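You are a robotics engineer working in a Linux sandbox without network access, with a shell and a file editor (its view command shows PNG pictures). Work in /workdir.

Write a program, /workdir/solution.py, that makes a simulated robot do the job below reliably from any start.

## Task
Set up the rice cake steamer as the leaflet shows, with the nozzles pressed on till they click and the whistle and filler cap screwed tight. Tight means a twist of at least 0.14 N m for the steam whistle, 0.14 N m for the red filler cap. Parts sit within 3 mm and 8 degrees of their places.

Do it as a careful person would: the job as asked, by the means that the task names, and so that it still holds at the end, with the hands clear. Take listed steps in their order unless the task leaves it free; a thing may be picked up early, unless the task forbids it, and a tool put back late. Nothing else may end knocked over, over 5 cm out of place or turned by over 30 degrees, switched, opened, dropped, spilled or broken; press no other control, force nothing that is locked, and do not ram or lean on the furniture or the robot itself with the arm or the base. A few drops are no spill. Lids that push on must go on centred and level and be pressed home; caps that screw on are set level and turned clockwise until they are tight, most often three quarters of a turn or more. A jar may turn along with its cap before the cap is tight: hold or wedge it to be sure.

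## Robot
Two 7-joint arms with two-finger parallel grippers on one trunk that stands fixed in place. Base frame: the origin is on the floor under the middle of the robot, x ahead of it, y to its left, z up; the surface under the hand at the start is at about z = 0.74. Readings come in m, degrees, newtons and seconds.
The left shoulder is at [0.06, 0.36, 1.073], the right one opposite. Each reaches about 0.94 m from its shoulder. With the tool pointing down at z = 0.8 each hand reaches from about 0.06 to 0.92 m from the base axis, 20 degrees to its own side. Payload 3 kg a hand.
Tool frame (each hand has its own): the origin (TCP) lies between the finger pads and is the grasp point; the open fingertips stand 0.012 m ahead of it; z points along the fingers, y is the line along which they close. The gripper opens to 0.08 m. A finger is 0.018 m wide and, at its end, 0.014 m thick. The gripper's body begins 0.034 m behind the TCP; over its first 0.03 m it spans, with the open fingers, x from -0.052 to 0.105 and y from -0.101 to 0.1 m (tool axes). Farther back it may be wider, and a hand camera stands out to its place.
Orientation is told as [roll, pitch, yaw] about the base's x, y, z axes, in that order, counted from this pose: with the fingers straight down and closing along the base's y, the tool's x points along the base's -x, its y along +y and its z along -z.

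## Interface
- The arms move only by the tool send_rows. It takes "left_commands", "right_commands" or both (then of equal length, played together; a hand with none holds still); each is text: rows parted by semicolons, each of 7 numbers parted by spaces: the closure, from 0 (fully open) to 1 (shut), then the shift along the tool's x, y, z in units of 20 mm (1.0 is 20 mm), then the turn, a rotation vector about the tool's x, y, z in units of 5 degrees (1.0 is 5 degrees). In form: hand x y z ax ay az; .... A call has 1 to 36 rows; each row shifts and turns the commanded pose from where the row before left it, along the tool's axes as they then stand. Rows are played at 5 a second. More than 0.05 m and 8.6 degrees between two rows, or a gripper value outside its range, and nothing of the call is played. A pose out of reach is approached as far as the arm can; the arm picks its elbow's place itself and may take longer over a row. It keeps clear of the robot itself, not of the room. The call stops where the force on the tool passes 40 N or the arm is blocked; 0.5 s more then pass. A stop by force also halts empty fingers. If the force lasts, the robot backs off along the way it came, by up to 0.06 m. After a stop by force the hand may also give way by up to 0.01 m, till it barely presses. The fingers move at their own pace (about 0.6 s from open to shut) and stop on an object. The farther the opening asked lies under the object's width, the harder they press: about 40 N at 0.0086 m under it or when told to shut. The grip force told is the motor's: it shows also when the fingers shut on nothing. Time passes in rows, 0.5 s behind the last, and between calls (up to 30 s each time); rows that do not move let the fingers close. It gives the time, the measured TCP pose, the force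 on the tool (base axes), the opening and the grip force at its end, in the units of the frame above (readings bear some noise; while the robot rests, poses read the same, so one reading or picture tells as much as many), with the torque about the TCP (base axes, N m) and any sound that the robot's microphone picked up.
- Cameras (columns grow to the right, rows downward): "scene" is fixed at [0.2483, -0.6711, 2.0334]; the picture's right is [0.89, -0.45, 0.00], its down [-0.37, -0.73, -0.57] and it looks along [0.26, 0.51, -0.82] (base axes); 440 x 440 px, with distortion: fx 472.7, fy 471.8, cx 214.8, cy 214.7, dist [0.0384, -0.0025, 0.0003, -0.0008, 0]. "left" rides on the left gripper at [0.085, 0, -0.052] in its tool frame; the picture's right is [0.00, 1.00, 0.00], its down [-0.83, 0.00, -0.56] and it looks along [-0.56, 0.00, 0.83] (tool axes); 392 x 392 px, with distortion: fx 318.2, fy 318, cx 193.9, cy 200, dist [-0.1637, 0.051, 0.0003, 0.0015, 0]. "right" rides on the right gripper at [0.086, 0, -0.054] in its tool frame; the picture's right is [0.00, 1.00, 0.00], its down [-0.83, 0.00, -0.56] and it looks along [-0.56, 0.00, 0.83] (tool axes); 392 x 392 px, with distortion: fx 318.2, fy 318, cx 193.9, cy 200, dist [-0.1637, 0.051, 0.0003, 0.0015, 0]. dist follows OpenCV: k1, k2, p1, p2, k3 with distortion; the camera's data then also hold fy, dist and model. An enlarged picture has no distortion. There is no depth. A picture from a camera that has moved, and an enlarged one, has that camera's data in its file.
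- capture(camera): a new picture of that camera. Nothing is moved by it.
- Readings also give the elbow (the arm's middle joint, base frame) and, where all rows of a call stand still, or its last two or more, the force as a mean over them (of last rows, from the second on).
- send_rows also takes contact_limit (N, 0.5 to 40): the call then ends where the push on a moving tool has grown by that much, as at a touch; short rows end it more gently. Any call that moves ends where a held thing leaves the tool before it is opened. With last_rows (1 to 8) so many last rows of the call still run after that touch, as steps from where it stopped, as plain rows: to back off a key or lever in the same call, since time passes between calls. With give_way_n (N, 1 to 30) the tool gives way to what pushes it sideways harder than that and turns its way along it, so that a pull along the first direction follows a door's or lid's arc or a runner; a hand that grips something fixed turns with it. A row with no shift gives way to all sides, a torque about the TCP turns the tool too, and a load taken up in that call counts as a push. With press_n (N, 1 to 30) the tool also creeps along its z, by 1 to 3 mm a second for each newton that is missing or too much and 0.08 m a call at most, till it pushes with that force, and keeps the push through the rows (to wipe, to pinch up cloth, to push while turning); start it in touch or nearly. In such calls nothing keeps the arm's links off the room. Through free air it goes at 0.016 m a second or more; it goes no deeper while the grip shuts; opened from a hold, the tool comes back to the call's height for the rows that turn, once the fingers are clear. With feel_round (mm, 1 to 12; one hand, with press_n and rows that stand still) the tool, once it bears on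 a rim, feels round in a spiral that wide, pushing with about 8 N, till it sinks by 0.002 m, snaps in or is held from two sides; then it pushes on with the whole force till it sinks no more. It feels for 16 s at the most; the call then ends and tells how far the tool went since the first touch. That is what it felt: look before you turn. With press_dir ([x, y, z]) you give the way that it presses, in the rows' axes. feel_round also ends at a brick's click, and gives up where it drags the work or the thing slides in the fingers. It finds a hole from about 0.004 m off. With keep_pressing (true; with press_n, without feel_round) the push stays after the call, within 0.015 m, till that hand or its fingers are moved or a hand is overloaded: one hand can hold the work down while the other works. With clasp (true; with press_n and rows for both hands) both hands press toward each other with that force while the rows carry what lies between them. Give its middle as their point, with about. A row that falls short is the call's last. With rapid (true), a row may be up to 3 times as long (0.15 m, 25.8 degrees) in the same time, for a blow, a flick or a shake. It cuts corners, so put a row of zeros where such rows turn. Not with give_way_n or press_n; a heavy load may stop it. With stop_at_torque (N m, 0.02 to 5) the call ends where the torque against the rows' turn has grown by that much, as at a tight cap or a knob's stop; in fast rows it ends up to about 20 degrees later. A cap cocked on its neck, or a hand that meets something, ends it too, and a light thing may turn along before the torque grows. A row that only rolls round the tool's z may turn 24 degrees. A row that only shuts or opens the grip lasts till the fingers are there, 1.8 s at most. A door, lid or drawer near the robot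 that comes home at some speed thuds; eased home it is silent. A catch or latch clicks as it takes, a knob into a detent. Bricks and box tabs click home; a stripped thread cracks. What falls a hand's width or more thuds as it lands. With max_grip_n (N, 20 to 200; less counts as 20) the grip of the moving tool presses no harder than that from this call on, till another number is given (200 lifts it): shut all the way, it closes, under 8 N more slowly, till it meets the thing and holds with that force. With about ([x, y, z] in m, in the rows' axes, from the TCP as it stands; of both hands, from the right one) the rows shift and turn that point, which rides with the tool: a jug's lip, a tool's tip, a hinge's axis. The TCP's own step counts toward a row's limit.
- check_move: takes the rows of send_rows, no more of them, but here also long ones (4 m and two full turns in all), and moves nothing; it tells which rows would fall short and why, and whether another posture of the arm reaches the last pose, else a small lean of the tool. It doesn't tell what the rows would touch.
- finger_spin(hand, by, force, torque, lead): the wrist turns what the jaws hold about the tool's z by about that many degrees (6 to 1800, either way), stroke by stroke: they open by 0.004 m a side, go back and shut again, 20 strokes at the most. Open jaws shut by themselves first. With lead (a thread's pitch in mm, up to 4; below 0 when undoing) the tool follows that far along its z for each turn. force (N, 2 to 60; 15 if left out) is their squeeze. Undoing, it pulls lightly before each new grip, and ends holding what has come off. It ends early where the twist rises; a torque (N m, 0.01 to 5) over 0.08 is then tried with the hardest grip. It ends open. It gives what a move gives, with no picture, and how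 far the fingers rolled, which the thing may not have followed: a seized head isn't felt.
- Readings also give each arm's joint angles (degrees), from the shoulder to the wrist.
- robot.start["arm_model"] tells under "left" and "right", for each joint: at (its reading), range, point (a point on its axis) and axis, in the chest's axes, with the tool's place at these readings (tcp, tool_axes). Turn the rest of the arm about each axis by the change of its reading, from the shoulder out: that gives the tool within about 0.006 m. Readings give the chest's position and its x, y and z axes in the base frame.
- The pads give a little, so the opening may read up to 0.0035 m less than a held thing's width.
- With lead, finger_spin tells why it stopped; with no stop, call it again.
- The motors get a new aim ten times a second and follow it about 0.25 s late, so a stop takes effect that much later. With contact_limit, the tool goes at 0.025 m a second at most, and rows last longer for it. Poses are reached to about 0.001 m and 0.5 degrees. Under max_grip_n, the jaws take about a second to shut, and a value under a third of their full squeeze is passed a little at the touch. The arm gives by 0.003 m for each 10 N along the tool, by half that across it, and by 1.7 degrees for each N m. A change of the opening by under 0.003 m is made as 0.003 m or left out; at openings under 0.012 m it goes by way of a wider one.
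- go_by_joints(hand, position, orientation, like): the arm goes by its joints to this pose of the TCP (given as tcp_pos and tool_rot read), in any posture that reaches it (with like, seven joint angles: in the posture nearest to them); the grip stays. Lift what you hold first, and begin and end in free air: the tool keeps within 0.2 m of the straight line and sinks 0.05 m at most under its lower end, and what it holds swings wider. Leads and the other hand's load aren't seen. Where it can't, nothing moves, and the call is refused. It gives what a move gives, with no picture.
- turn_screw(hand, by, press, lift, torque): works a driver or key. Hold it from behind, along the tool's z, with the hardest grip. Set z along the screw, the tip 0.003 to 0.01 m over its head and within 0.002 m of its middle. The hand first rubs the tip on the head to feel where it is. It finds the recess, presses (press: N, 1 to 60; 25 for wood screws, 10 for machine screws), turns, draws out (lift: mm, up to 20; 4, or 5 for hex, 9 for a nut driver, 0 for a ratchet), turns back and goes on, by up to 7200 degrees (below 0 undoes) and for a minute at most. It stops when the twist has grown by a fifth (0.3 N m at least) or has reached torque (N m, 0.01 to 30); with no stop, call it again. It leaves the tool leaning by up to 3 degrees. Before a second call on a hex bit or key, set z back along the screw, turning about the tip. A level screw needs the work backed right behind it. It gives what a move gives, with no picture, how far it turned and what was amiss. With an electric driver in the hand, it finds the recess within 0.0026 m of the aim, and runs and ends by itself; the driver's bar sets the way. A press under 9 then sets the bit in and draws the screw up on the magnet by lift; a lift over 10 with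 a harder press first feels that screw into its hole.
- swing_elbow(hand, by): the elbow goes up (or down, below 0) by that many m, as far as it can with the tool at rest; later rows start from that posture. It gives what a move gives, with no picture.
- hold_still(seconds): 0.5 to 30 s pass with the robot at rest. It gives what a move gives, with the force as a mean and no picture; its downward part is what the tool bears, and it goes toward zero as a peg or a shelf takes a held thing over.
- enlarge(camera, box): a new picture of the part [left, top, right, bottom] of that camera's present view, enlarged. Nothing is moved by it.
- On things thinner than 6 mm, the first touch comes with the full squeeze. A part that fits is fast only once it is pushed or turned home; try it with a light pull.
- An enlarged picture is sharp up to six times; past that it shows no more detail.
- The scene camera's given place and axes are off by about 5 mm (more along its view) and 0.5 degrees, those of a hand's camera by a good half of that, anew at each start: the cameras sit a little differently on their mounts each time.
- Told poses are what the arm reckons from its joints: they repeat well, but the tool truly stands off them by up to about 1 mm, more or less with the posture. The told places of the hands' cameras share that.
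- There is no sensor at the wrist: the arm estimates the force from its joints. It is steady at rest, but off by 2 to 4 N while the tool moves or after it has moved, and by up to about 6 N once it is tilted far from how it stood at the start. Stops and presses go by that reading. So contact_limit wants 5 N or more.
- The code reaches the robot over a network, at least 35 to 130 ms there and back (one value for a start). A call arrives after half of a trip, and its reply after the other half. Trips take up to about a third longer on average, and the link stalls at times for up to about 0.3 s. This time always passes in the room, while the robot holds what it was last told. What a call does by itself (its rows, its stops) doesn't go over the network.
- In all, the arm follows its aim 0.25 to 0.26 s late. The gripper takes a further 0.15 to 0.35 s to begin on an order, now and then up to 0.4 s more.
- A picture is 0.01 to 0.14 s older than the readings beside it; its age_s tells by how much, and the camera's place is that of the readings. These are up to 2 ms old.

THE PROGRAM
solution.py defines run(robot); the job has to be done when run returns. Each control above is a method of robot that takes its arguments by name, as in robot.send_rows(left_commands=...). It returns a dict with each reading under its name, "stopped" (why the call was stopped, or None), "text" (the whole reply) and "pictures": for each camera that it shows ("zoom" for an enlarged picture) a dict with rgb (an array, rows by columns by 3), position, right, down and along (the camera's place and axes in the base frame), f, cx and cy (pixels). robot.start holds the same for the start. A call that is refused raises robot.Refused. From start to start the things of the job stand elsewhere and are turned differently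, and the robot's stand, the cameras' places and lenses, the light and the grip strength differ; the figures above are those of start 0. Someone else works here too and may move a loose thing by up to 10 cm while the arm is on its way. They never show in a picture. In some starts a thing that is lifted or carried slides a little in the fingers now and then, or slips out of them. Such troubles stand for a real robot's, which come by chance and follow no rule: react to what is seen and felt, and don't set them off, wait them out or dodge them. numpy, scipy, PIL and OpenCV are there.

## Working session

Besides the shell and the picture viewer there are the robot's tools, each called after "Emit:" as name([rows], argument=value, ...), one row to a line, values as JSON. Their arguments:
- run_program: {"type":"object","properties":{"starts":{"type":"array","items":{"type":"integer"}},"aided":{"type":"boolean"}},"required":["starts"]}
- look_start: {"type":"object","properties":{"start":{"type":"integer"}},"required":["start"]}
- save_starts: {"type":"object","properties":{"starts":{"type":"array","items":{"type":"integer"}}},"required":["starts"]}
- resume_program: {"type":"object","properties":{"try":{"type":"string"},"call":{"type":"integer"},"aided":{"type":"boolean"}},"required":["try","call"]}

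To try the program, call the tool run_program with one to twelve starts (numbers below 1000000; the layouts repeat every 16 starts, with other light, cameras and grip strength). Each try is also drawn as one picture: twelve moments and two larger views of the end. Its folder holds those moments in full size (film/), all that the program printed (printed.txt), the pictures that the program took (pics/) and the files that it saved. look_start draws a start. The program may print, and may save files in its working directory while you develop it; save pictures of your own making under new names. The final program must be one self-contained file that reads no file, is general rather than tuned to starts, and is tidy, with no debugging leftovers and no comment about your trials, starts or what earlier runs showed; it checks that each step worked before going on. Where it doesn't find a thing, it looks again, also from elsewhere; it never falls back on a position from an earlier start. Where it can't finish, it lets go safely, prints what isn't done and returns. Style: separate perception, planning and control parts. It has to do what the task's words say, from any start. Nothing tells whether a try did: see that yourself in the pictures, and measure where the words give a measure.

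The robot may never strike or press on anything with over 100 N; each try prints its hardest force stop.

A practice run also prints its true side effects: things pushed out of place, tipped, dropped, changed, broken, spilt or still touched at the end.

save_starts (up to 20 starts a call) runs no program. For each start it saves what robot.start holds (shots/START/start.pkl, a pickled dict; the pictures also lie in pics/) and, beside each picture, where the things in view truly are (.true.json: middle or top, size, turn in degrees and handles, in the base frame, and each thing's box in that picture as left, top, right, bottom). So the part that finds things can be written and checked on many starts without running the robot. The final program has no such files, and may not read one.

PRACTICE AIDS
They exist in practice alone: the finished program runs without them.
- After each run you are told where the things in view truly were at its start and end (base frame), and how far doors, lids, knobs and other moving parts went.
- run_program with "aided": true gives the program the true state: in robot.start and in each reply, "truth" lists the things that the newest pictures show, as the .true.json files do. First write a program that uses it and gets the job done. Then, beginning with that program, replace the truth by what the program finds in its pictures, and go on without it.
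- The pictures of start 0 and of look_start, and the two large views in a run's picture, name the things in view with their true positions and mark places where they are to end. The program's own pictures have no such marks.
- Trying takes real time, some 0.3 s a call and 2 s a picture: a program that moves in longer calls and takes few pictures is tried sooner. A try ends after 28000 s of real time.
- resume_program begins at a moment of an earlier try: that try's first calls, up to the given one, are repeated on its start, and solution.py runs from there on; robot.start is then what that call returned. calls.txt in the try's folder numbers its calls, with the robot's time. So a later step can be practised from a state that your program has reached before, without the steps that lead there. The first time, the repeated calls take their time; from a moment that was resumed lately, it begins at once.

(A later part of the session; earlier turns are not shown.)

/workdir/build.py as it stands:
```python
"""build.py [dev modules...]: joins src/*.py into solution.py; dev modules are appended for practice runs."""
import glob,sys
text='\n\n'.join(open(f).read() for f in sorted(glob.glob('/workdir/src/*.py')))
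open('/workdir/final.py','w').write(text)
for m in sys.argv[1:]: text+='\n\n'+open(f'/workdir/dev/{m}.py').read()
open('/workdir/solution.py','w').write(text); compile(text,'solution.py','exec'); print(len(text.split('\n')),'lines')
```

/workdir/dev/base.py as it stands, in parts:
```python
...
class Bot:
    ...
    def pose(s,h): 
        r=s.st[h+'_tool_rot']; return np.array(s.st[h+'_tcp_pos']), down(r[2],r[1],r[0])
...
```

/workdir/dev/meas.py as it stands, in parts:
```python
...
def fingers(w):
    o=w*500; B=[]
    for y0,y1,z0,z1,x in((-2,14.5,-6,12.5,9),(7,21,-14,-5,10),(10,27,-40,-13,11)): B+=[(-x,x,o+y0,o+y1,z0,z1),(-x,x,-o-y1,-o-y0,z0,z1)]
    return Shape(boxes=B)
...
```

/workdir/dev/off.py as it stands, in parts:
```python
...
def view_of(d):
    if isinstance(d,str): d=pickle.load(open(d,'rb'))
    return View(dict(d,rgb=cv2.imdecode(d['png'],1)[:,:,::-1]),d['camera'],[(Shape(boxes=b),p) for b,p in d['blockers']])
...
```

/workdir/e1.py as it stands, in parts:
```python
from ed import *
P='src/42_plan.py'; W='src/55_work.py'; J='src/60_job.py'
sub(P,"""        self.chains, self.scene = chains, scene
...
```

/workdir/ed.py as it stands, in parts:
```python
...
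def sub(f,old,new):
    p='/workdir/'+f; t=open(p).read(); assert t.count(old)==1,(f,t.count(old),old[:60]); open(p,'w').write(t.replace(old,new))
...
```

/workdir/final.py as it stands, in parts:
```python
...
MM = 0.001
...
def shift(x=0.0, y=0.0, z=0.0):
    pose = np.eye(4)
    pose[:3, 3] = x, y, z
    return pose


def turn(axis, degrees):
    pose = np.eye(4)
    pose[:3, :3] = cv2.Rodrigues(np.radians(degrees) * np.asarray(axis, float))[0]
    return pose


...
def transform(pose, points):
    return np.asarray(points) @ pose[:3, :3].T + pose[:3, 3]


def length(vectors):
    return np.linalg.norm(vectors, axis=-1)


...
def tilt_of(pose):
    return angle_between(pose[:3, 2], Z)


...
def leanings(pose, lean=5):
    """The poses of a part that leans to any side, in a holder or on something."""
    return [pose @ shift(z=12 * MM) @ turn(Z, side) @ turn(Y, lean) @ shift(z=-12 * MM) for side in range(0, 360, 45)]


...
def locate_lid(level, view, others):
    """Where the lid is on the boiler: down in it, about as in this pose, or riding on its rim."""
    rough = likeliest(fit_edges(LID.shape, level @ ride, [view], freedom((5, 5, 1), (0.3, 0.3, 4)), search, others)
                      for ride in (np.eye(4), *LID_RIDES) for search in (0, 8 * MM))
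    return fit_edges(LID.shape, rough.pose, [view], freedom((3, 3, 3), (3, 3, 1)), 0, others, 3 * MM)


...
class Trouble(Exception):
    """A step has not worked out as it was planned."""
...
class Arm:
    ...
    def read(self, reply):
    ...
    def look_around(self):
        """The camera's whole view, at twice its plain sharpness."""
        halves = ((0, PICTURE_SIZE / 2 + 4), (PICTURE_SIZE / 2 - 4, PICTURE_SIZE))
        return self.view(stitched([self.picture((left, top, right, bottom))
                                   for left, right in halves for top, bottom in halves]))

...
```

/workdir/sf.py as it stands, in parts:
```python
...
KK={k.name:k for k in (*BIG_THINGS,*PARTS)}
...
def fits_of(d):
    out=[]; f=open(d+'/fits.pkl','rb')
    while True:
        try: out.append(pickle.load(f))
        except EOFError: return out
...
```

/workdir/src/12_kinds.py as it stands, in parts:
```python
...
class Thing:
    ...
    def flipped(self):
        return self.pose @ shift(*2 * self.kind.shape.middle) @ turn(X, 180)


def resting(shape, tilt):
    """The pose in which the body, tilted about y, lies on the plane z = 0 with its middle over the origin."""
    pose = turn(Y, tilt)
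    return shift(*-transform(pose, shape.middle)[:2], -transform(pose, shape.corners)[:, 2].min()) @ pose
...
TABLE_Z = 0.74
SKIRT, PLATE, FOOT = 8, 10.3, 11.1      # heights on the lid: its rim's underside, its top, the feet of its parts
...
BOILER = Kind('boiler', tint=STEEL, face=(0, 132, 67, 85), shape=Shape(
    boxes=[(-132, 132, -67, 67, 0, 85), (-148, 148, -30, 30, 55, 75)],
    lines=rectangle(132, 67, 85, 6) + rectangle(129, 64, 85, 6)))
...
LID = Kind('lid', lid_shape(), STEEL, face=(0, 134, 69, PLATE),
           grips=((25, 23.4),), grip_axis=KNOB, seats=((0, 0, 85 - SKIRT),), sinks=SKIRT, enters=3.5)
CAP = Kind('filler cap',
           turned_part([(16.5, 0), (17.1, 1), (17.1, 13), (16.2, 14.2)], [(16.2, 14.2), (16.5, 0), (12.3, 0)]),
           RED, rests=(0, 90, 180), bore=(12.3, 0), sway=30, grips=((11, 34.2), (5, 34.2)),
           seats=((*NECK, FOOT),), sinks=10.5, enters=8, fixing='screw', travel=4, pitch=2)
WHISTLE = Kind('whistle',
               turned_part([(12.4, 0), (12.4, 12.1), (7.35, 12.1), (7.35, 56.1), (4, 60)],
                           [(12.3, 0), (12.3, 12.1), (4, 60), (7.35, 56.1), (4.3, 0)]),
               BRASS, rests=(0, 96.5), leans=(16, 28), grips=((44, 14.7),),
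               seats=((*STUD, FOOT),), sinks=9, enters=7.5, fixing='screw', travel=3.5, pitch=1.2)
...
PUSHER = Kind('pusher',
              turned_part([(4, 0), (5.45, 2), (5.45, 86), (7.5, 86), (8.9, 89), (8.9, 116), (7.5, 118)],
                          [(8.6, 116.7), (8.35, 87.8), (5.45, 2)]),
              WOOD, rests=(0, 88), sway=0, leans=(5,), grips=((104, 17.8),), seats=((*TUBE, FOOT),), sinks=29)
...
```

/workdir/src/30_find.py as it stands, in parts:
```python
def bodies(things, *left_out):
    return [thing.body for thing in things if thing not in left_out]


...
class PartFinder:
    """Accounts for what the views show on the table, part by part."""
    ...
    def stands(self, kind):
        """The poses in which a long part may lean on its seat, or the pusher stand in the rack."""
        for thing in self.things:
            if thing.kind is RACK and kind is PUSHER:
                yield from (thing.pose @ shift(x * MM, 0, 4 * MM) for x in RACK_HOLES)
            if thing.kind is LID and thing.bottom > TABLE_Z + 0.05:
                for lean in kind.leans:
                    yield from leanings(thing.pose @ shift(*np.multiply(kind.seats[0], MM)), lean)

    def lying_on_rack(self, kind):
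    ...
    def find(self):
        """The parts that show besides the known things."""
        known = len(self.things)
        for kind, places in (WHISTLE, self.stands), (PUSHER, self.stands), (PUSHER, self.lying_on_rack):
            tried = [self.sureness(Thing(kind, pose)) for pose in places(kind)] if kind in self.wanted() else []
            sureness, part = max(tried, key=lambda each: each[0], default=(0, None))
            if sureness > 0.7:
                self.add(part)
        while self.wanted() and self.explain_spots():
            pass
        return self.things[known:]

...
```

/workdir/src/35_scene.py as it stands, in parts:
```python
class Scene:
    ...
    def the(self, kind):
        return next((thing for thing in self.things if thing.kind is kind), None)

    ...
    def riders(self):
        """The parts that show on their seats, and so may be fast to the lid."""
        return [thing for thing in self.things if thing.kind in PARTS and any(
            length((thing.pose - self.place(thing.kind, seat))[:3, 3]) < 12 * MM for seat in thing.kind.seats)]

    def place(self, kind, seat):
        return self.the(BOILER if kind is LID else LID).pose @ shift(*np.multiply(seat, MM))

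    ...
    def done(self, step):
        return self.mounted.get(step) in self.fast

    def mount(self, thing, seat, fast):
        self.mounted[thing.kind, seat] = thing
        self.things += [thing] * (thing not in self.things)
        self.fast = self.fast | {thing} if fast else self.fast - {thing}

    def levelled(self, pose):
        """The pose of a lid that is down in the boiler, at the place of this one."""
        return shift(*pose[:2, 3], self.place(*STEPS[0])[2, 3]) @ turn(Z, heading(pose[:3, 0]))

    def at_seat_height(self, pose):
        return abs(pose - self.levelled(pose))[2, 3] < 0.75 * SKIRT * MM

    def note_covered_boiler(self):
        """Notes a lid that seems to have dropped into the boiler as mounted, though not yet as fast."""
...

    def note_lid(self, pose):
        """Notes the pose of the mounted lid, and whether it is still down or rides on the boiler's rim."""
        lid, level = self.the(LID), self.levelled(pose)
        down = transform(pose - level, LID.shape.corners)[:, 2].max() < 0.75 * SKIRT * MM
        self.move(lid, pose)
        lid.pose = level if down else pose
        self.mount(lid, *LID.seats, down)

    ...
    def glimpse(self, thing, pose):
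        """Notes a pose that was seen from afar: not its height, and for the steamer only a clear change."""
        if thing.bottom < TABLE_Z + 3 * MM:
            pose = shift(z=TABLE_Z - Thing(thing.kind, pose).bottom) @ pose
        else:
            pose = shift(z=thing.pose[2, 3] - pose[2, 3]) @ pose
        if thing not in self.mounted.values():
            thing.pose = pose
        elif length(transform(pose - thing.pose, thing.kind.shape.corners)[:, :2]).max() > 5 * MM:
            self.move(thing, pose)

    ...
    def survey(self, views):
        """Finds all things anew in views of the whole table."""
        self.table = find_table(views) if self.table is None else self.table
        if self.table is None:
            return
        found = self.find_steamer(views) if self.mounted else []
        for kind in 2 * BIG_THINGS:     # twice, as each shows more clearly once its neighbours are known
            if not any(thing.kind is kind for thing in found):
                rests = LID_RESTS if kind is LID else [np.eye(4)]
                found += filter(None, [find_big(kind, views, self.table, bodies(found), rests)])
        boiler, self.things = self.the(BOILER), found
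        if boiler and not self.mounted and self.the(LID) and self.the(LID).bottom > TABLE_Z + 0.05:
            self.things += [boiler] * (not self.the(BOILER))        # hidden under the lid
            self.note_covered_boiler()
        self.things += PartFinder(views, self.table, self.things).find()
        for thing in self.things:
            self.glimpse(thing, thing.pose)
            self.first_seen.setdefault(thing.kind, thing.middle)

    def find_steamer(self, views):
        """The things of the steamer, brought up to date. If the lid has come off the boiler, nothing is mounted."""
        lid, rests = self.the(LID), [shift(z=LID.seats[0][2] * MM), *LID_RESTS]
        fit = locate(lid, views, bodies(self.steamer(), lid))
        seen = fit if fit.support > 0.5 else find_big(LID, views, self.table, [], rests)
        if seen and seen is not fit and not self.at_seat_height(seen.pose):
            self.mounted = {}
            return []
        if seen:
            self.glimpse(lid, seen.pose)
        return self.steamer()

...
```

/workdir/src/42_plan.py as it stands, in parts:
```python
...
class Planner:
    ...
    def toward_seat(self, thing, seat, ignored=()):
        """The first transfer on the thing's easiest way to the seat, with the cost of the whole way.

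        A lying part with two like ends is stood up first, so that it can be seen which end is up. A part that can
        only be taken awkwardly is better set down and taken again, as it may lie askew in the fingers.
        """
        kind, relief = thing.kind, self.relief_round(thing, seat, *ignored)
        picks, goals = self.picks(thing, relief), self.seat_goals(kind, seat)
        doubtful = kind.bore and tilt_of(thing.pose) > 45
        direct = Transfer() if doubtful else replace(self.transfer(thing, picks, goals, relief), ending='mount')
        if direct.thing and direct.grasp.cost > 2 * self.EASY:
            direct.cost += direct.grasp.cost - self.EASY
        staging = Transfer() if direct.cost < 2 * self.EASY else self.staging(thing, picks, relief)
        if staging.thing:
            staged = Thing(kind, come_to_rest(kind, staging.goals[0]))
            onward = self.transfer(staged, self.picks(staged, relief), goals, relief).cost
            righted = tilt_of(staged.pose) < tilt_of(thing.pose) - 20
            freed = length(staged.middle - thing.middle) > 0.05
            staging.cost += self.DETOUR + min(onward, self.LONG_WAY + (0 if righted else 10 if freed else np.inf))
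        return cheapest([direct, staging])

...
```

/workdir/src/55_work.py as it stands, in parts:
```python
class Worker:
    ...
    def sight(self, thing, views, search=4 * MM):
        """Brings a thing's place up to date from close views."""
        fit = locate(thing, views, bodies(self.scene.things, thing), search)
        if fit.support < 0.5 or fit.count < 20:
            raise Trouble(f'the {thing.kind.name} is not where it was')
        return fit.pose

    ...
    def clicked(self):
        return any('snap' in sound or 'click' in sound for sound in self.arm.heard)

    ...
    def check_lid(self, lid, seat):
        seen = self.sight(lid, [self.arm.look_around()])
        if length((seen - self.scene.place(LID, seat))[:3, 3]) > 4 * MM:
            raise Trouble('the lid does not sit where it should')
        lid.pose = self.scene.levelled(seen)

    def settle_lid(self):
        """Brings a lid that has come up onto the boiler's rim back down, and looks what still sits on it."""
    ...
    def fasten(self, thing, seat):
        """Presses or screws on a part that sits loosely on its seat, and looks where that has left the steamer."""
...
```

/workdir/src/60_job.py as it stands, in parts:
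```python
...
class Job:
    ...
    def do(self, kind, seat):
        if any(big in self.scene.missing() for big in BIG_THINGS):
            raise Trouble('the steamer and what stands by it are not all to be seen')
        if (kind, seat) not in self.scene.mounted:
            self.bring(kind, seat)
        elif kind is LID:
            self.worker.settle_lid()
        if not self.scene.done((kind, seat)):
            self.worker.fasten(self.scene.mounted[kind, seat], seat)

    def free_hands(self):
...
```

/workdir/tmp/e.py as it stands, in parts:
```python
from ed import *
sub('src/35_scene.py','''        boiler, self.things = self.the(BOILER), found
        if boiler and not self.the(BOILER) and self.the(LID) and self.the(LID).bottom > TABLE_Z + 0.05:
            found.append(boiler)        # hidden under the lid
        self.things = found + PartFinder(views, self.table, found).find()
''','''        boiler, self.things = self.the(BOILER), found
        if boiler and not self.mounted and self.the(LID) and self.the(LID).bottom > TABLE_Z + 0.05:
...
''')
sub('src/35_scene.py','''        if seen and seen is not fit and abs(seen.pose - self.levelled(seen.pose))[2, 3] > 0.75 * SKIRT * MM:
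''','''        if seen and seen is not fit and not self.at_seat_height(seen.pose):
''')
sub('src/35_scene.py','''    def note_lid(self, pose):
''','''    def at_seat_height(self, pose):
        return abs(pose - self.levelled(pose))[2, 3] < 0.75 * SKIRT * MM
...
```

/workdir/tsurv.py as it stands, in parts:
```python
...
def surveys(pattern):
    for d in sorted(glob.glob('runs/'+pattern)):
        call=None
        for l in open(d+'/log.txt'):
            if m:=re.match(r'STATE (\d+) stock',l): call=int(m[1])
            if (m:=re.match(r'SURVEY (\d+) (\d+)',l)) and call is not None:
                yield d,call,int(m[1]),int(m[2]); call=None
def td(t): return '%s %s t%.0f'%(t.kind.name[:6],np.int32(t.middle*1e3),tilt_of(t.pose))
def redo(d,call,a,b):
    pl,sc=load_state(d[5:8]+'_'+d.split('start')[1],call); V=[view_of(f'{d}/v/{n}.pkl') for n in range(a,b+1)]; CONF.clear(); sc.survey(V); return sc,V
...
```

```bash
cd /workdir && cat > e_tmp.py <<'EOF'
from ed import *
import re
p='src/35_scene.py'; s=open(p).read()
a=s.index('    def at_seat_height'); b=s.index('    def note_lid')
open(p,'w').write(s[:a]+s[b:])
sub(p,'''        if boiler and not self.mounted and self.the(LID) and self.the(LID).bottom > TABLE_Z + 0.05:
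            self.things += [boiler] * (not self.the(BOILER))        # hidden under the lid
            self.note_covered_boiler()
        self.things += PartFinder(views, self.table, self.things).find()
''','''        if boiler and not self.the(BOILER) and self.the(LID) and self.the(LID).bottom > TABLE_Z + 0.05:
            found.append(boiler)        # hidden under the lid
        self.things = found + PartFinder(views, self.table, found).find()
''')
sub(p,'''        if seen and seen is not fit and not self.at_seat_height(seen.pose):
            self.mounted = {}
            return []
''','''        if seen and seen is not fit and abs(seen.pose - self.levelled(seen.pose))[2, 3] > 0.75 * SKIRT * MM:
            if lid.distance_to(seen.pose) > 12 * MM:
                self.mounted = {}
                return []
''')
sub(p,'''        elif length(transform(pose - thing.pose, thing.kind.shape.corners)[:, :2]).max() > 5 * MM:
''','''        elif thing.distance_to(pose) > 5 * MM:
''')
sub('src/12_kinds.py','''        return self.pose @ shift(*2 * self.kind.shape.middle) @ turn(X, 180)
''','''        return self.pose @ shift(*2 * self.kind.shape.middle) @ turn(X, 180)

    def distance_to(self, pose):
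        """How far any point of it would go sideways to come into that pose."""
        return length(transform(pose - self.pose, self.kind.shape.corners)[:, :2]).max()
''')
sub('src/30_find.py','''        """The poses in which a long part may lean on its seat, or the pusher stand in the rack."""
''','''        """The poses in which a part may sit or lean on its seat, or the pusher stand in the rack."""
''')
sub('src/30_find.py','''            if thing.kind is LID and thing.bottom > TABLE_Z + 0.05:
                for lean in kind.leans:
                    yield from leanings(thing.pose @ shift(*np.multiply(kind.seats[0], MM)), lean)
''','''            if thing.kind is LID:
                seat = thing.pose @ shift(*np.multiply(kind.seats[0], MM))
                yield seat @ shift(z=kind.travel / 2 * MM)
                for lean in kind.leans if thing.bottom > TABLE_Z + 0.05 else ():
                    yield from leanings(seat, lean)
''')
sub('src/30_find.py','''        for kind, places in (WHISTLE, self.stands), (PUSHER, self.stands), (PUSHER, self.lying_on_rack):
''','''        for kind, places in *((kind, self.stands) for kind in (CAP, WHISTLE, PUSHER)), (PUSHER, self.lying_on_rack):
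''')
sub('src/42_plan.py','''        A lying part with two like ends is stood up first, so that it can be seen which end is up. A part that can
        only be taken awkwardly is better set down and taken again, as it may lie askew in the fingers.
''','''        A lying part with two like ends is stood up first, so that it can be seen which end is up, and a lid that
        hides the boiler is taken off. A part that can only be taken awkwardly is better set down and taken again,
        as it may lie askew in the fingers.
''')
sub('src/42_plan.py','''        doubtful = kind.bore and tilt_of(thing.pose) > 45
''','''        doubtful = thing.bottom > TABLE_Z + 0.05 if kind is LID else kind.bore and tilt_of(thing.pose) > 45
''')
sub('src/55_work.py','''        if kind is LID:
            self.check_lid(thing, seat)
        elif not self.clicked():
''','''        if kind is LID:
            return self.check_lid(thing, seat)
        if not self.clicked():
''')
sub('src/55_work.py','''        seen = self.sight(lid, [self.arm.look_around()])
        if length((seen - self.scene.place(LID, seat))[:3, 3]) > 4 * MM:
            raise Trouble('the lid does not sit where it should')
        lid.pose = self.scene.levelled(seen)
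''','''        """Notes the lid as mounted if it shows on the boiler, down in it or riding on its rim."""
        fit = locate_lid(lid.pose, self.arm.look_around(), bodies(self.scene.things, lid))
        if fit.support < 0.5 or length((fit.pose - self.scene.place(LID, seat))[:2, 3]) > 6 * MM:
            raise Trouble('the lid does not sit where it should')
        self.scene.mount(lid, seat, False)
        self.scene.note_lid(fit.pose)
''')
sub('src/60_job.py','''        elif kind is LID:
            self.worker.settle_lid()
        if not self.scene.done((kind, seat)):
            self.worker.fasten(self.scene.mounted[kind, seat], seat)
''','''        if self.scene.done((kind, seat)):
            return
        if kind is LID:
            self.worker.settle_lid()
        else:
            self.worker.fasten(self.scene.mounted[kind, seat], seat)
''')
EOF
python3 e_tmp.py && rm e_tmp.py && python3 build.py trace upto && awk 'length>120' src/*.py; export OMP_NUM_THREADS=1 OPENBLAS_NUM_THREADS=1; cat > t41.py <<'EOF'
from sf import *
out=[]
for d in sorted(glob.glob('runs/0[23]*')):
    try: F=fits_of(d)
    except Exception: continue
    prev=None
    for f in F:
        if f['fn']=='locate' and f['kind']=='lid' and len(f['views'])==1 and f['caller']=='sight' and prev and prev['fn']=='locate_held' and prev['kind']=='lid':
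            v=view_of(f"{d}/v/{f['views'][0]}.pkl"); fit=locate_lid(f['guess'],v,[(KK[k].shape,p) for k,p in f['others']])
            out.append((round(Thing(LID,f['pose']).distance_to(fit.pose)*1e3,1),round(fit.support,2),d[5:]))
        prev=f
out.sort(); print([float(o[0]) for o in out]); print(out[-4:])
EOF
cat > t42.py <<'EOF'
from tsurv import *
for d,call,a,b in surveys('037*'):
    if a in (1,26) and b-a==7:
        t0=time.process_time(); sc,V=redo(d,call,a,b)
        print(call,a,b,[k.name for k,s in sc.mounted],[td(t) for t in sc.things if t.kind in (LID,BOILER,CAP)],[td(t) for t in sc.riders()],'%.0f'%(time.process_time()-t0),flush=True)
EOF
(python3 t42.py > tmp/o2.txt 2>&1 &); timeout 400 python3 t41.py; sleep 200; cat tmp/o2.txt
```

```text
2395 lines
[0.0, 0.0, 0.0, 0.0, 0.0, 0.0, 0.0, 0.0, 0.0, 0.0, 0.0, 0.0, 0.0, 0.0, 0.0, 0.0, 0.0, 0.1, 0.1, 0.1, 0.1, 0.1, 0.1, 0.1, 0.1, 0.1, 0.1, 0.1, 0.1, 0.1, 0.1, 0.1, 0.1, 0.1, 0.1, 0.1, 0.1, 0.1, 0.1, 0.1, 0.1, 0.1, 0.1, 0.1, 0.1, 0.1, 0.1, 0.1, 0.1, 0.1, 0.1, 0.1, 0.2, 0.2, 0.2, 0.2, 0.2, 0.2, 0.2, 0.2, 0.4]
[(np.float64(0.2), 0.88, '022_start61'), (np.float64(0.2), 0.88, '027_start65'), (np.float64(0.2), 0.89, '030_start72'), (np.float64(0.4), 0.7, '035_start95')]
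695 1 8 [] ['lid [634  82 846] t1', 'boiler [607  85 783] t0', 'filler [728  55 845] t1'] ['filler [728  55 845] t1'] 157
```

```bash
cd /workdir && sleep 100; cat tmp/o2.txt; echo "034_start95 695 x" > tmp/resume.txt; cat tmp/upto.txt
```

```text
695 1 8 [] ['lid [634  82 846] t1', 'boiler [607  85 783] t0', 'filler [728  55 845] t1'] ['filler [728  55 845] t1'] 157
850 26 33 ['lid'] ['boiler [605  82 783] t0', 'lid [605  83 839] t0', 'filler [696  51 839] t0'] ['filler [696  51 839] t0'] 85
nozzle
```

Emit:
resume_program(try="034_start95", call=695)

```text
start 95: the program ran to its end; ended at 1567 s after 535 calls; force stops 0; side effects: none; picture: runs/038_start95/film.png
truly, at the start (base frame, m): steamer boiler middle [0.608, 0.086, 0.782], turned -179.0 degrees; steamer lid middle [0.679, 0.566, 0.76], turned 68.0 degrees; cake strainer middle [0.588, -0.22, 0.748], turned -15.0 degrees; bamboo mould middle [0.564, -0.052, 0.776], turned 89.0 degrees; cake strainer middle [0.783, -0.203, 0.748], turned 177.0 degrees; bamboo mould middle [0.552, -0.378, 0.776], turned -147.0 degrees; cake strainer middle [0.482, -0.115, 0.748], turned -40.0 degrees; bamboo mould middle [0.412, -0.164, 0.776], turned 33.0 degrees; cake strainer middle [0.507, -0.275, 0.748], turned -2.0 degrees; bamboo mould middle [0.83, -0.27, 0.776], turned -162.0 degrees; cake pusher middle [0.666, -0.33, 0.803], turned -88.0 degrees; steam nozzle middle [0.595, 0.256, 0.749], turned 110.0 degrees; steam nozzle middle [0.701, 0.231, 0.749], turned -102.0 degrees; steam nozzle middle [0.753, 0.347, 0.749], turned -97.0 degrees; steam nozzle middle [0.588, 0.359, 0.749], turned -76.0 degrees; steam whistle middle [0.714, -0.045, 0.75], turned 44.0 degrees
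truly, at the end (base frame, m): steamer boiler middle [0.608, 0.085, 0.782], turned -179.0 degrees; steamer lid middle [0.608, 0.085, 0.837], turned 0.0 degrees; cake strainer middle [0.588, -0.22, 0.748], turned -15.0 degrees; bamboo mould middle [0.564, -0.052, 0.776], turned 89.0 degrees; cake strainer middle [0.783, -0.203, 0.748], turned 177.0 degrees; bamboo mould middle [0.552, -0.378, 0.776], turned -147.0 degrees; cake strainer middle [0.482, -0.115, 0.748], turned -40.0 degrees; bamboo mould middle [0.412, -0.164, 0.776], turned 33.0 degrees; cake strainer middle [0.507, -0.275, 0.748], turned -2.0 degrees; bamboo mould middle [0.353, 0.2, 0.776], turned -92.0 degrees; cake pusher middle [0.392, -0.288, 0.748], turned 44.0 degrees; steam nozzle middle [0.595, 0.256, 0.749], turned 110.0 degrees; steam nozzle middle [0.701, 0.231, 0.749], turned -102.0 degrees; steam nozzle middle [0.753, 0.347, 0.749], turned -97.0 degrees; steam nozzle middle [0.588, 0.359, 0.749], turned -76.0 degrees; steam whistle middle [0.663, 0.12, 0.858], turned 107.0 degrees
Trouble with the lid: the filler cap is not where it was.
Trouble with the lid: the left arm did not get through (stopped in row 4 (left hand): the held thing left the tool; the commanded pose is now the measured one).
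Trouble with the filler cap: the filler cap is not where it was.
```

```bash
cd /workdir && grep -E "STATE|TROUBLE|PLAN|INSERT|SURVEY|TWIST|GONE" runs/038_start95/log.txt | cut -c1-200; python3 build.py trace
```

```text
STATE 695 stock cpu 0 real 1
SURVEY 1 8 missing [] changed ['lid [634.8 81.3 846.0] t0', 'filler cap [729.2 55.9 846.1] t0']
STATE 747 lid 0 cpu 140 real 179
PLAN lid [634.8 81.3 846.0] t0 set down left lean0 op32 c1.4/8.7
GONE 14 ['filler cap [729.2 55.9 846.1] t0']
TROUBLE do the filler cap is not where it was
STATE 785 stock cpu 159 real 270
SURVEY 15 22 missing [] changed ['filler cap [695.4 620.5 760.2] t0']
STATE 837 lid 0 cpu 176 real 320
PLAN lid [621.7 558.4 761.0] t0 mount left lean0 op32 c1.4/2.9
TROUBLE do the left arm did not get through (stopped in row 4 (left hand): the held thing left the tool; the commanded pose is now the measured one)
STATE 881 stock cpu 181 real 370
SURVEY 30 37 missing [] changed ['lid [622.7 556.5 760.7] t0']
SURVEY 30 45 missing [] changed []
STATE 979 lid 0 cpu 219 real 477
PLAN lid [621.1 556.9 760.5] t0 mount left lean0 op32 c1.4/2.9
INSERT lid True [-0.2 0.4 0.5](-0.2 0.4 -0.2) lean0
STATE 1036 filler cap 0 cpu 226 real 552
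GONE 55 ['filler cap [696.7 619.5 759.9] t0']
TROUBLE do the filler cap is not where it was
STATE 1044 stock cpu 227 real 561
SURVEY 56 63 missing [] changed ['filler cap [518.1 116.1 836.7] t0']
SURVEY 56 63 missing [] changed []
STATE 1113 filler cap 0 cpu 262 real 654
TWIST [-0.08 -0.01 -0.15 -0.08] mean -0.08
TWIST [0.21 0.23 0.29 0.19] mean 0.23
STATE 1141 whistle 0 cpu 262 real 747
PLAN whistle [714.8 -45.2 750.4] t96 set down right lean10 op48 c7.0/25.4
PLAN whistle [460.0 251.7 750.4] t96 mount left lean46 op24 c5.4/11.0
INSERT whistle True [0.0 0.7 3.2](0.1 0.1 -0.1) lean51
TWIST [0.1  0.01 0.17 0.  ] mean 0.07
TWIST [0.28 0.3  0.26 0.31 0.52 0.59] mean 0.40
2383 lines
```

Emit:
run_program(starts=[98,99,100,101,102,103,104,105])

```text
start 98: the program ran to its end; ended at 1090 s after 717 calls; force stops 0; side effects: none; picture: runs/039_start98/film.png
truly, at the start (base frame, m): steamer boiler middle [0.585, 0.186, 0.782], turned 92.0 degrees; steamer lid middle [0.699, 0.574, 0.76], turned 149.0 degrees; cake strainer middle [0.839, -0.309, 0.748], turned -36.0 degrees; bamboo mould middle [0.75, 0.043, 0.776], turned -86.0 degrees; cake strainer middle [0.565, -0.228, 0.748], turned -171.0 degrees; bamboo mould middle [0.715, -0.31, 0.776], turned -92.0 degrees; cake strainer middle [0.73, 0.099, 0.748], turned 30.0 degrees; bamboo mould middle [0.397, 0.044, 0.776], turned 115.0 degrees; cake strainer middle [0.488, -0.07, 0.748], turned 27.0 degrees; bamboo mould middle [0.915, -0.277, 0.776], turned -28.0 degrees; cake pusher middle [0.608, -0.23, 0.803], turned -83.0 degrees; steam nozzle middle [0.344, 0.247, 0.749], turned -27.0 degrees; steam nozzle middle [0.718, 0.295, 0.749], turned 27.0 degrees; steam nozzle middle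 [0.498, 0.387, 0.749], turned 84.0 degrees; steam nozzle middle [0.436, 0.252, 0.749], turned 39.0 degrees; steam whistle middle [0.66, -0.145, 0.75], turned -47.0 degrees
truly, at the end (base frame, m): steamer boiler middle [0.585, 0.187, 0.782], turned 92.0 degrees; steamer lid middle [0.585, 0.187, 0.837], turned 92.0 degrees; bamboo mould middle [0.617, 0.158, 0.868], turned 121.0 degrees; bamboo mould middle [0.619, 0.097, 0.868], turned -91.0 degrees; cake strainer middle [0.616, 0.218, 0.848], turned 85.0 degrees; bamboo mould middle [0.616, 0.218, 0.868], turned -3.0 degrees; bamboo mould middle [0.614, 0.278, 0.868], turned 21.0 degrees; cake pusher middle [0.545, 0.293, 0.887], turned 122.0 degrees; steam nozzle middle [0.62, 0.098, 0.837], turned -85.0 degrees; steam nozzle middle [0.616, 0.218, 0.837], turned -122.0 degrees; steam nozzle middle [0.618, 0.158, 0.838], turned 6.0 degrees; steam nozzle middle [0.614, 0.278, 0.837], turned 28.0 degrees; steam whistle middle [0.549, 0.24, 0.858], turned -178.0 degrees; red filler cap middle [0.555, 0.095, 0.835], turned 137.0 degrees
Trouble with the nozzle: the nozzle is not where it was.
The steamer is set up.

start 99: the program ran to its end; ended at 1428 s after 1100 calls; force stops 0; side effects: none; picture: runs/039_start99/film.png
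truly, at the start (base frame, m): steamer boiler middle [0.55, 0.242, 0.782], turned 31.0 degrees; steamer lid middle [0.724, 0.599, 0.76], turned 86.0 degrees; cake strainer middle [0.52, -0.096, 0.748], turned -62.0 degrees; bamboo mould middle [0.596, 0.044, 0.776], turned -151.0 degrees; cake strainer middle [0.618, -0.105, 0.748], turned -72.0 degrees; bamboo mould middle [0.463, -0.031, 0.776], turned -175.0 degrees; cake strainer middle [0.786, -0.25, 0.748], turned 77.0 degrees; bamboo mould middle [0.564, -0.212, 0.776], turned 109.0 degrees; cake strainer middle [0.508, 0.072, 0.748], turned -117.0 degrees; bamboo mould middle [0.718, -0.341, 0.776], turned -26.0 degrees; cake pusher middle [0.67, -0.215, 0.803], turned -90.0 degrees; steam nozzle middle [0.583, 0.449, 0.749], turned 164.0 degrees; steam nozzle middle [0.464, 0.56, 0.749], turned -134.0 degrees; steam nozzle middle [0.505, 0.457, 0.749], turned 23.0 degrees; steam nozzle middle [0.549, 0.534, 0.749], turned 74.0 degrees; steam whistle middle [0.817, 0.094, 0.75], turned 97.0 degrees
truly, at the end (base frame, m): steamer boiler middle [0.55, 0.242, 0.782], turned 31.0 degrees; steamer lid middle [0.551, 0.243, 0.837], turned -149.0 degrees; bamboo mould middle [0.612, 0.317, 0.868], turned 45.0 degrees; bamboo mould middle [0.561, 0.286, 0.868], turned -40.0 degrees; bamboo mould middle [0.457, 0.224, 0.868], turned -101.0 degrees; bamboo mould middle [0.508, 0.256, 0.868], turned 64.0 degrees; cake pusher middle [0.476, 0.157, 0.887], turned 28.0 degrees; steam nozzle middle [0.612, 0.316, 0.837], turned -90.0 degrees; steam nozzle middle [0.457, 0.224, 0.837], turned -15.0 degrees; steam nozzle middle [0.508, 0.255, 0.837], turned 99.0 degrees; steam nozzle middle [0.56, 0.286, 0.838],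 turned 0.0 degrees; steam whistle middle [0.521, 0.185, 0.858], turned -70.0 degrees
Trouble with the filler cap: the filler cap is not where it was.
Trouble with the filler cap: the filler cap is not where it was.
Trouble with the whistle: the left arm did not get through (stopped in row 4 (left hand): the held thing left the tool; the commanded pose is now the measured one).
Trouble with the nozzle: the left arm did not get through (stopped in row 5 (left hand): the held thing left the tool; the commanded pose is now the measured one).
Trouble with the strainer: the strainer is not where it was.
The steamer is set up.

start 100: the program ran to its end; ended at 917 s after 609 calls; force stops 0; side effects: none; picture: runs/039_start100/film.png
truly, at the start (base frame, m): steamer boiler middle [0.519, -0.042, 0.782], turned 158.0 degrees; steamer lid middle [0.845, 0.401, 0.76], turned -65.0 degrees; cake strainer middle [0.628, -0.512, 0.748], turned -72.0 degrees; bamboo mould middle [0.753, -0.116, 0.776], turned -172.0 degrees; cake strainer middle [0.731, -0.424, 0.748], turned -89.0 degrees; bamboo mould middle [0.554, -0.41, 0.776], turned -59.0 degrees; cake strainer middle [0.853, -0.298, 0.748], turned -95.0 degrees; bamboo mould middle [0.762, -0.479, 0.776], turned -153.0 degrees; cake strainer middle [0.746, -0.202, 0.748], turned 6.0 degrees; bamboo mould middle [0.531, -0.274, 0.776], turned -80.0 degrees; cake pusher middle [0.654, -0.408, 0.803], turned -94.0 degrees; steam nozzle middle [0.797, 0.023, 0.749], turned -29.0 degrees; steam nozzle middle [0.67, 0.226, 0.749], turned -175.0 degrees; steam nozzle middle [0.591, 0.421, 0.749], turned -9.0 degrees; steam nozzle middle [0.41, 0.291, 0.749], turned 46.0 degrees; steam whistle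 middle [0.465, -0.192, 0.75], turned -177.0 degrees
truly, at the end (base frame, m): steamer boiler middle [0.519, -0.042, 0.782], turned 158.0 degrees; steamer lid middle [0.518, -0.042, 0.837], turned -23.0 degrees; bamboo mould middle [0.478, -0.059, 0.868], turned 54.0 degrees; bamboo mould middle [0.534, -0.083, 0.868], turned -65.0 degrees; bamboo mould middle [0.423, -0.038, 0.868], turned 111.0 degrees; bamboo mould middle [0.588, -0.106, 0.868], turned 173.0 degrees; cake pusher middle [0.632, -0.051, 0.887], turned -115.0 degrees; steam nozzle middle [0.589, -0.106, 0.837], turned -37.0 degrees; steam nozzle middle [0.423, -0.037, 0.837], turned 103.0 degrees; steam nozzle middle [0.478, -0.06, 0.837], turned 33.0 degrees; steam nozzle middle [0.534, -0.083, 0.837], turned -67.0 degrees; steam whistle middle [0.582, -0.032, 0.858], turned 83.0 degrees; red filler cap middle [0.448, 0.023, 0.835], turned -81.0 degrees
The steamer is set up.

start 101: the program ran to its end; ended at 1193 s after 835 calls; force stops 0; side effects: none; picture: runs/039_start101/film.png
truly, at the start (base frame, m): steamer boiler middle [0.608, 0.193, 0.782], turned -77.0 degrees; steamer lid middle [0.721, 0.623, 0.76], turned 108.0 degrees; cake strainer middle [0.732, -0.146, 0.748], turned -102.0 degrees; bamboo mould middle [0.804, -0.17, 0.776], turned -165.0 degrees; cake strainer middle [0.48, 0.104, 0.748], turned 89.0 degrees; bamboo mould middle [0.4, -0.048, 0.776], turned 171.0 degrees; cake strainer middle [0.745, 0.107, 0.748], turned 118.0 degrees; bamboo mould middle [0.605, -0.074, 0.776], turned -177.0 degrees; cake strainer middle [0.629, -0.243, 0.748], turned 33.0 degrees; bamboo mould middle [0.595, -0.018, 0.776], turned -177.0 degrees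; cake pusher middle [0.67, -0.215, 0.803], turned -90.0 degrees; steam nozzle middle [0.707, 0.409, 0.749], turned 28.0 degrees; steam nozzle middle [0.425, 0.179, 0.749], turned -116.0 degrees; steam nozzle middle [0.564, 0.617, 0.749], turned -116.0 degrees; steam nozzle middle [0.543, 0.44, 0.749], turned -30.0 degrees; steam whistle middle [0.745, 0.181, 0.75], turned 169.0 degrees
truly, at the end (base frame, m): steamer boiler middle [0.582, 0.186, 0.782], turned -77.0 degrees; steamer lid middle [0.582, 0.187, 0.837], turned 103.0 degrees; bamboo mould middle [0.591, 0.282, 0.868], turned -92.0 degrees; cake strainer middle [0.605, 0.223, 0.848], turned 102.0 degrees; bamboo mould middle [0.605, 0.224, 0.868], turned 169.0 degrees; bamboo mould middle [0.619, 0.166, 0.868], turned 122.0 degrees; bamboo mould middle [0.633, 0.108, 0.868], turned 103.0 degrees; cake pusher middle [0.522, 0.283, 0.887], turned 88.0 degrees; steam nozzle middle [0.633, 0.106, 0.837], turned -18.0 degrees; steam nozzle middle [0.592, 0.282, 0.838], turned -120.0 degrees; steam nozzle middle [0.62, 0.165, 0.837], turned -73.0 degrees; steam nozzle middle [0.606, 0.223, 0.838], turned -1.0 degrees; steam whistle middle [0.536, 0.232, 0.858], turned -56.0 degrees; red filler cap middle [0.57, 0.091, 0.835], turned -170.0 degrees
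Trouble with the whistle: the fingers did not shut on the whistle as they should.
Trouble with the mould: the mould is not where it was.
The steamer is set up.

start 102: the program ran to its end; ended at 1151 s after 726 calls; force stops 0; side effects: none; picture: runs/039_start102/film.png
truly, at the start (base frame, m): steamer boiler middle [0.497, 0.022, 0.782], turned -2.0 degrees; steamer lid middle [0.763, 0.305, 0.76], turned -88.0 degrees; cake strainer middle [0.763, -0.184, 0.749], turned -143.0 degrees; bamboo mould middle [0.529, -0.188, 0.776], turned -25.0 degrees; cake strainer middle [0.536, -0.334, 0.748], turned 163.0 degrees; bamboo mould middle [0.576, -0.269, 0.776], turned -172.0 degrees; cake strainer middle [0.534, -0.387, 0.748], turned 80.0 degrees; bamboo mould middle [0.541, -0.116, 0.776], turned -167.0 degrees; cake strainer middle [0.718, -0.412, 0.748], turned 174.0 degrees; bamboo mould middle [0.53, -0.473, 0.776], turned 17.0 degrees; cake pusher middle [0.67, -0.365, 0.803], turned -90.0 degrees; steam nozzle middle [0.765, 0.088, 0.749], turned 7.0 degrees; steam nozzle middle [0.606, 0.239, 0.749], turned -16.0 degrees; steam nozzle middle [0.453, 0.214, 0.749], turned 3.0 degrees; steam nozzle middle [0.58, 0.497, 0.749], turned -63.0 degrees; steam whistle middle [0.787, -0.245, 0.75], turned 161.0 degrees
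truly, at the end (base frame, m): steamer boiler middle [0.497, 0.023, 0.782], turned -2.0 degrees; steamer lid middle [0.497, 0.022, 0.837], turned 178.0 degrees; cake strainer middle [0.408, 0.057, 0.849], turned -156.0 degrees; bamboo mould middle [0.467, 0.054, 0.868], turned 17.0 degrees; bamboo mould middle [0.527, 0.051, 0.868], turned -113.0 degrees; bamboo mould middle [0.588, 0.049, 0.868], turned -78.0 degrees; bamboo mould middle [0.407, 0.058, 0.868], turned 14.0 degrees; cake pusher middle [0.387, -0.01, 0.887], turned -121.0 degrees; steam nozzle middle [0.408, 0.057, 0.838], turned -23.0 degrees; steam nozzle middle [0.528, 0.052, 0.838], turned 179.0 degrees; steam nozzle middle [0.588, 0.05, 0.837], turned -179.0 degrees; steam nozzle middle [0.468, 0.055, 0.837], turned -66.0 degrees; steam whistle middle [0.44, -0.01, 0.858], turned -75.0 degrees; red filler cap middle [0.585, -0.015, 0.835], turned 149.0 degrees
Trouble with the nozzle: the nozzle is not where it was.
The steamer is set up.

start 103: the program ran to its end; ended at 1760 s after 1026 calls; force stops 0; side effects: none; picture: runs/039_start103/film.png
truly, at the start (base frame, m): steamer boiler middle [0.637, 0.097, 0.782], turned -87.0 degrees; steamer lid middle [0.816, 0.493, 0.76], turned -164.0 degrees; cake strainer middle [0.802, 0.09, 0.748], turned 72.0 degrees; bamboo mould middle [0.742, -0.127, 0.776], turned 166.0 degrees; cake strainer middle [0.476, -0.284, 0.748], turned 153.0 degrees; bamboo mould middle [0.399, 0.009, 0.776], turned 178.0 degrees; cake strainer middle [0.75, -0.058, 0.748], turned 129.0 degrees; bamboo mould middle [0.473, -0.033, 0.776], turned 96.0 degrees; cake strainer middle [0.622, -0.414, 0.748], turned 67.0 degrees; bamboo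 mould middle [0.553, -0.347, 0.776], turned 87.0 degrees; cake pusher middle [0.673, -0.351, 0.803], turned -89.0 degrees; steam nozzle middle [0.519, 0.154, 0.749], turned -78.0 degrees; steam nozzle middle [0.51, 0.606, 0.749], turned 103.0 degrees; steam nozzle middle [0.511, 0.342, 0.749], turned 54.0 degrees; steam nozzle middle [0.689, 0.305, 0.749], turned -94.0 degrees; steam whistle middle [0.498, 0.081, 0.75], turned 120.0 degrees
truly, at the end (base frame, m): steamer boiler middle [0.654, 0.108, 0.782], turned -88.0 degrees; steamer lid middle [0.653, 0.107, 0.837], turned 92.0 degrees; cake strainer middle [0.682, 0.198, 0.848], turned 165.0 degrees; bamboo mould middle [0.689, 0.019, 0.868], turned 3.0 degrees; bamboo mould middle [0.685, 0.139, 0.868], turned -104.0 degrees; bamboo mould middle [0.687, 0.079, 0.868], turned 38.0 degrees; bamboo mould middle [0.682, 0.198, 0.868], turned 0.0 degrees; cake pusher middle [0.614, 0.214, 0.887], turned 32.0 degrees; steam nozzle middle [0.684, 0.138, 0.837], turned -91.0 degrees; steam nozzle middle [0.682, 0.198, 0.837], turned -150.0 degrees; steam whistle middle [0.617, 0.161, 0.858], turned 167.0 degrees; red filler cap middle [0.623, 0.016, 0.835], turned -10.0 degrees
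Trouble with the lid: the lid does not go into its place.
Trouble with the strainer: no hand can get at the strainer.
Trouble with the strainer: no hand can get at the strainer.
The steamer is set up.

start 104: the program ran to its end; ended at 1197 s after 815 calls; force stops 0; side effects: none; picture: runs/039_start104/film.png
truly, at the start (base frame, m): steamer boiler middle [0.634, 0.158, 0.782], turned -88.0 degrees; steamer lid middle [0.683, 0.53, 0.76], turned -91.0 degrees; cake strainer middle [0.711, -0.273, 0.748], turned -47.0 degrees; bamboo mould middle [0.539, -0.037, 0.776], turned -29.0 degrees; cake strainer middle [0.858, -0.097, 0.748], turned -141.0 degrees; bamboo mould middle [0.795, 0.155, 0.776], turned -23.0 degrees; cake strainer middle [0.639, -0.313, 0.748], turned 159.0 degrees; bamboo mould middle [0.528, -0.182, 0.776], turned -164.0 degrees; cake strainer middle [0.807, -0.108, 0.748], turned 27.0 degrees; bamboo mould middle [0.434, -0.234, 0.776], turned -78.0 degrees; cake pusher middle [0.663, -0.243, 0.803], turned -93.0 degrees; steam nozzle middle [0.507, 0.062, 0.749], turned -100.0 degrees; steam nozzle middle [0.548, 0.391, 0.749], turned 127.0 degrees; steam nozzle middle [0.518, 0.135, 0.749], turned 69.0 degrees; steam nozzle middle [0.404, 0.216, 0.749], turned 82.0 degrees; steam whistle middle [0.765, -0.107, 0.75], turned 72.0 degrees
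truly, at the end (base frame, m): steamer boiler middle [0.635, 0.159, 0.782], turned -88.0 degrees; steamer lid middle [0.634, 0.159, 0.837], turned -88.0 degrees; bamboo mould middle [0.598, 0.247, 0.868], turned 32.0 degrees; cake strainer middle [0.604, 0.067, 0.848], turned -64.0 degrees; bamboo mould middle [0.602, 0.127, 0.868], turned 102.0 degrees; bamboo mould middle [0.6, 0.187, 0.868], turned -69.0 degrees; cake strainer middle [0.6, 0.187, 0.848], turned 148.0 degrees; bamboo mould middle [0.604, 0.067, 0.868], turned 137.0 degrees; cake pusher middle [0.673, 0.052, 0.887], turned -28.0 degrees; steam nozzle middle [0.603, 0.128, 0.838], turned -44.0 degrees; steam nozzle middle [0.598, 0.247, 0.837], turned -114.0 degrees; steam nozzle middle [0.605, 0.068, 0.837], turned 150.0 degrees; steam nozzle middle [0.601, 0.188, 0.838], turned -97.0 degrees; steam whistle middle [0.669, 0.105, 0.858], turned -91.0 degrees; red filler cap middle [0.663, 0.25, 0.835], turned -61.0 degrees
Trouble with the filler cap: the filler cap is not where it was.
Trouble with the nozzle: the nozzle is not where it was.
The steamer is set up.

start 105: the program ran to its end; ended at 1176 s after 758 calls; force stops 0; side effects: none; picture: runs/039_start105/film.png
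truly, at the start (base frame, m): steamer boiler middle [0.556, 0.111, 0.782], turned -175.0 degrees; steamer lid middle [0.737, 0.423, 0.76], turned 76.0 degrees; cake strainer middle [0.587, -0.452, 0.748], turned 12.0 degrees; bamboo mould middle [0.519, -0.339, 0.776], turned 168.0 degrees; cake strainer middle [0.602, -0.166, 0.748], turned -77.0 degrees; bamboo mould middle [0.844, -0.396, 0.776], turned -7.0 degrees; cake strainer middle [0.771, -0.244, 0.748], turned -40.0 degrees; bamboo mould middle [0.339, -0.12, 0.776], turned 39.0 degrees; cake strainer middle [0.683, -0.426, 0.748], turned -165.0 degrees; bamboo mould middle [0.817, -0.314, 0.776], turned -108.0 degrees; cake pusher middle [0.665, -0.36, 0.803], turned -101.0 degrees; steam nozzle middle [0.589, 0.346, 0.749], turned 135.0 degrees; steam nozzle middle [0.509, 0.236, 0.749], turned -124.0 degrees; steam nozzle middle [0.432, 0.44, 0.749], turned -51.0 degrees; steam nozzle middle [0.515, 0.341, 0.749], turned 5.0 degrees; steam whistle middle [0.482, -0.06, 0.75], turned 48.0 degrees
truly, at the end (base frame, m): steamer boiler middle [0.555, 0.111, 0.782], turned -175.0 degrees; steamer lid middle [0.555, 0.112, 0.837], turned -175.0 degrees; bamboo mould middle [0.581, 0.147, 0.868], turned 22.0 degrees; bamboo mould middle [0.521, 0.142, 0.868], turned -47.0 degrees; bamboo mould middle [0.461, 0.136, 0.868], turned 50.0 degrees; cake pusher middle [0.451, 0.067, 0.887], turned 154.0 degrees; steam nozzle middle [0.641, 0.152, 0.837], turned -25.0 degrees; steam nozzle middle [0.462, 0.136, 0.837], turned 118.0 degrees; steam nozzle middle [0.522, 0.141, 0.837], turned -122.0 degrees; steam whistle middle [0.503, 0.073, 0.858], turned -62.0 degrees; red filler cap middle [0.647, 0.087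, 0.835], turned 66.0 degrees
Trouble with the mould: the mould is not where it was.
The steamer is set up.
```

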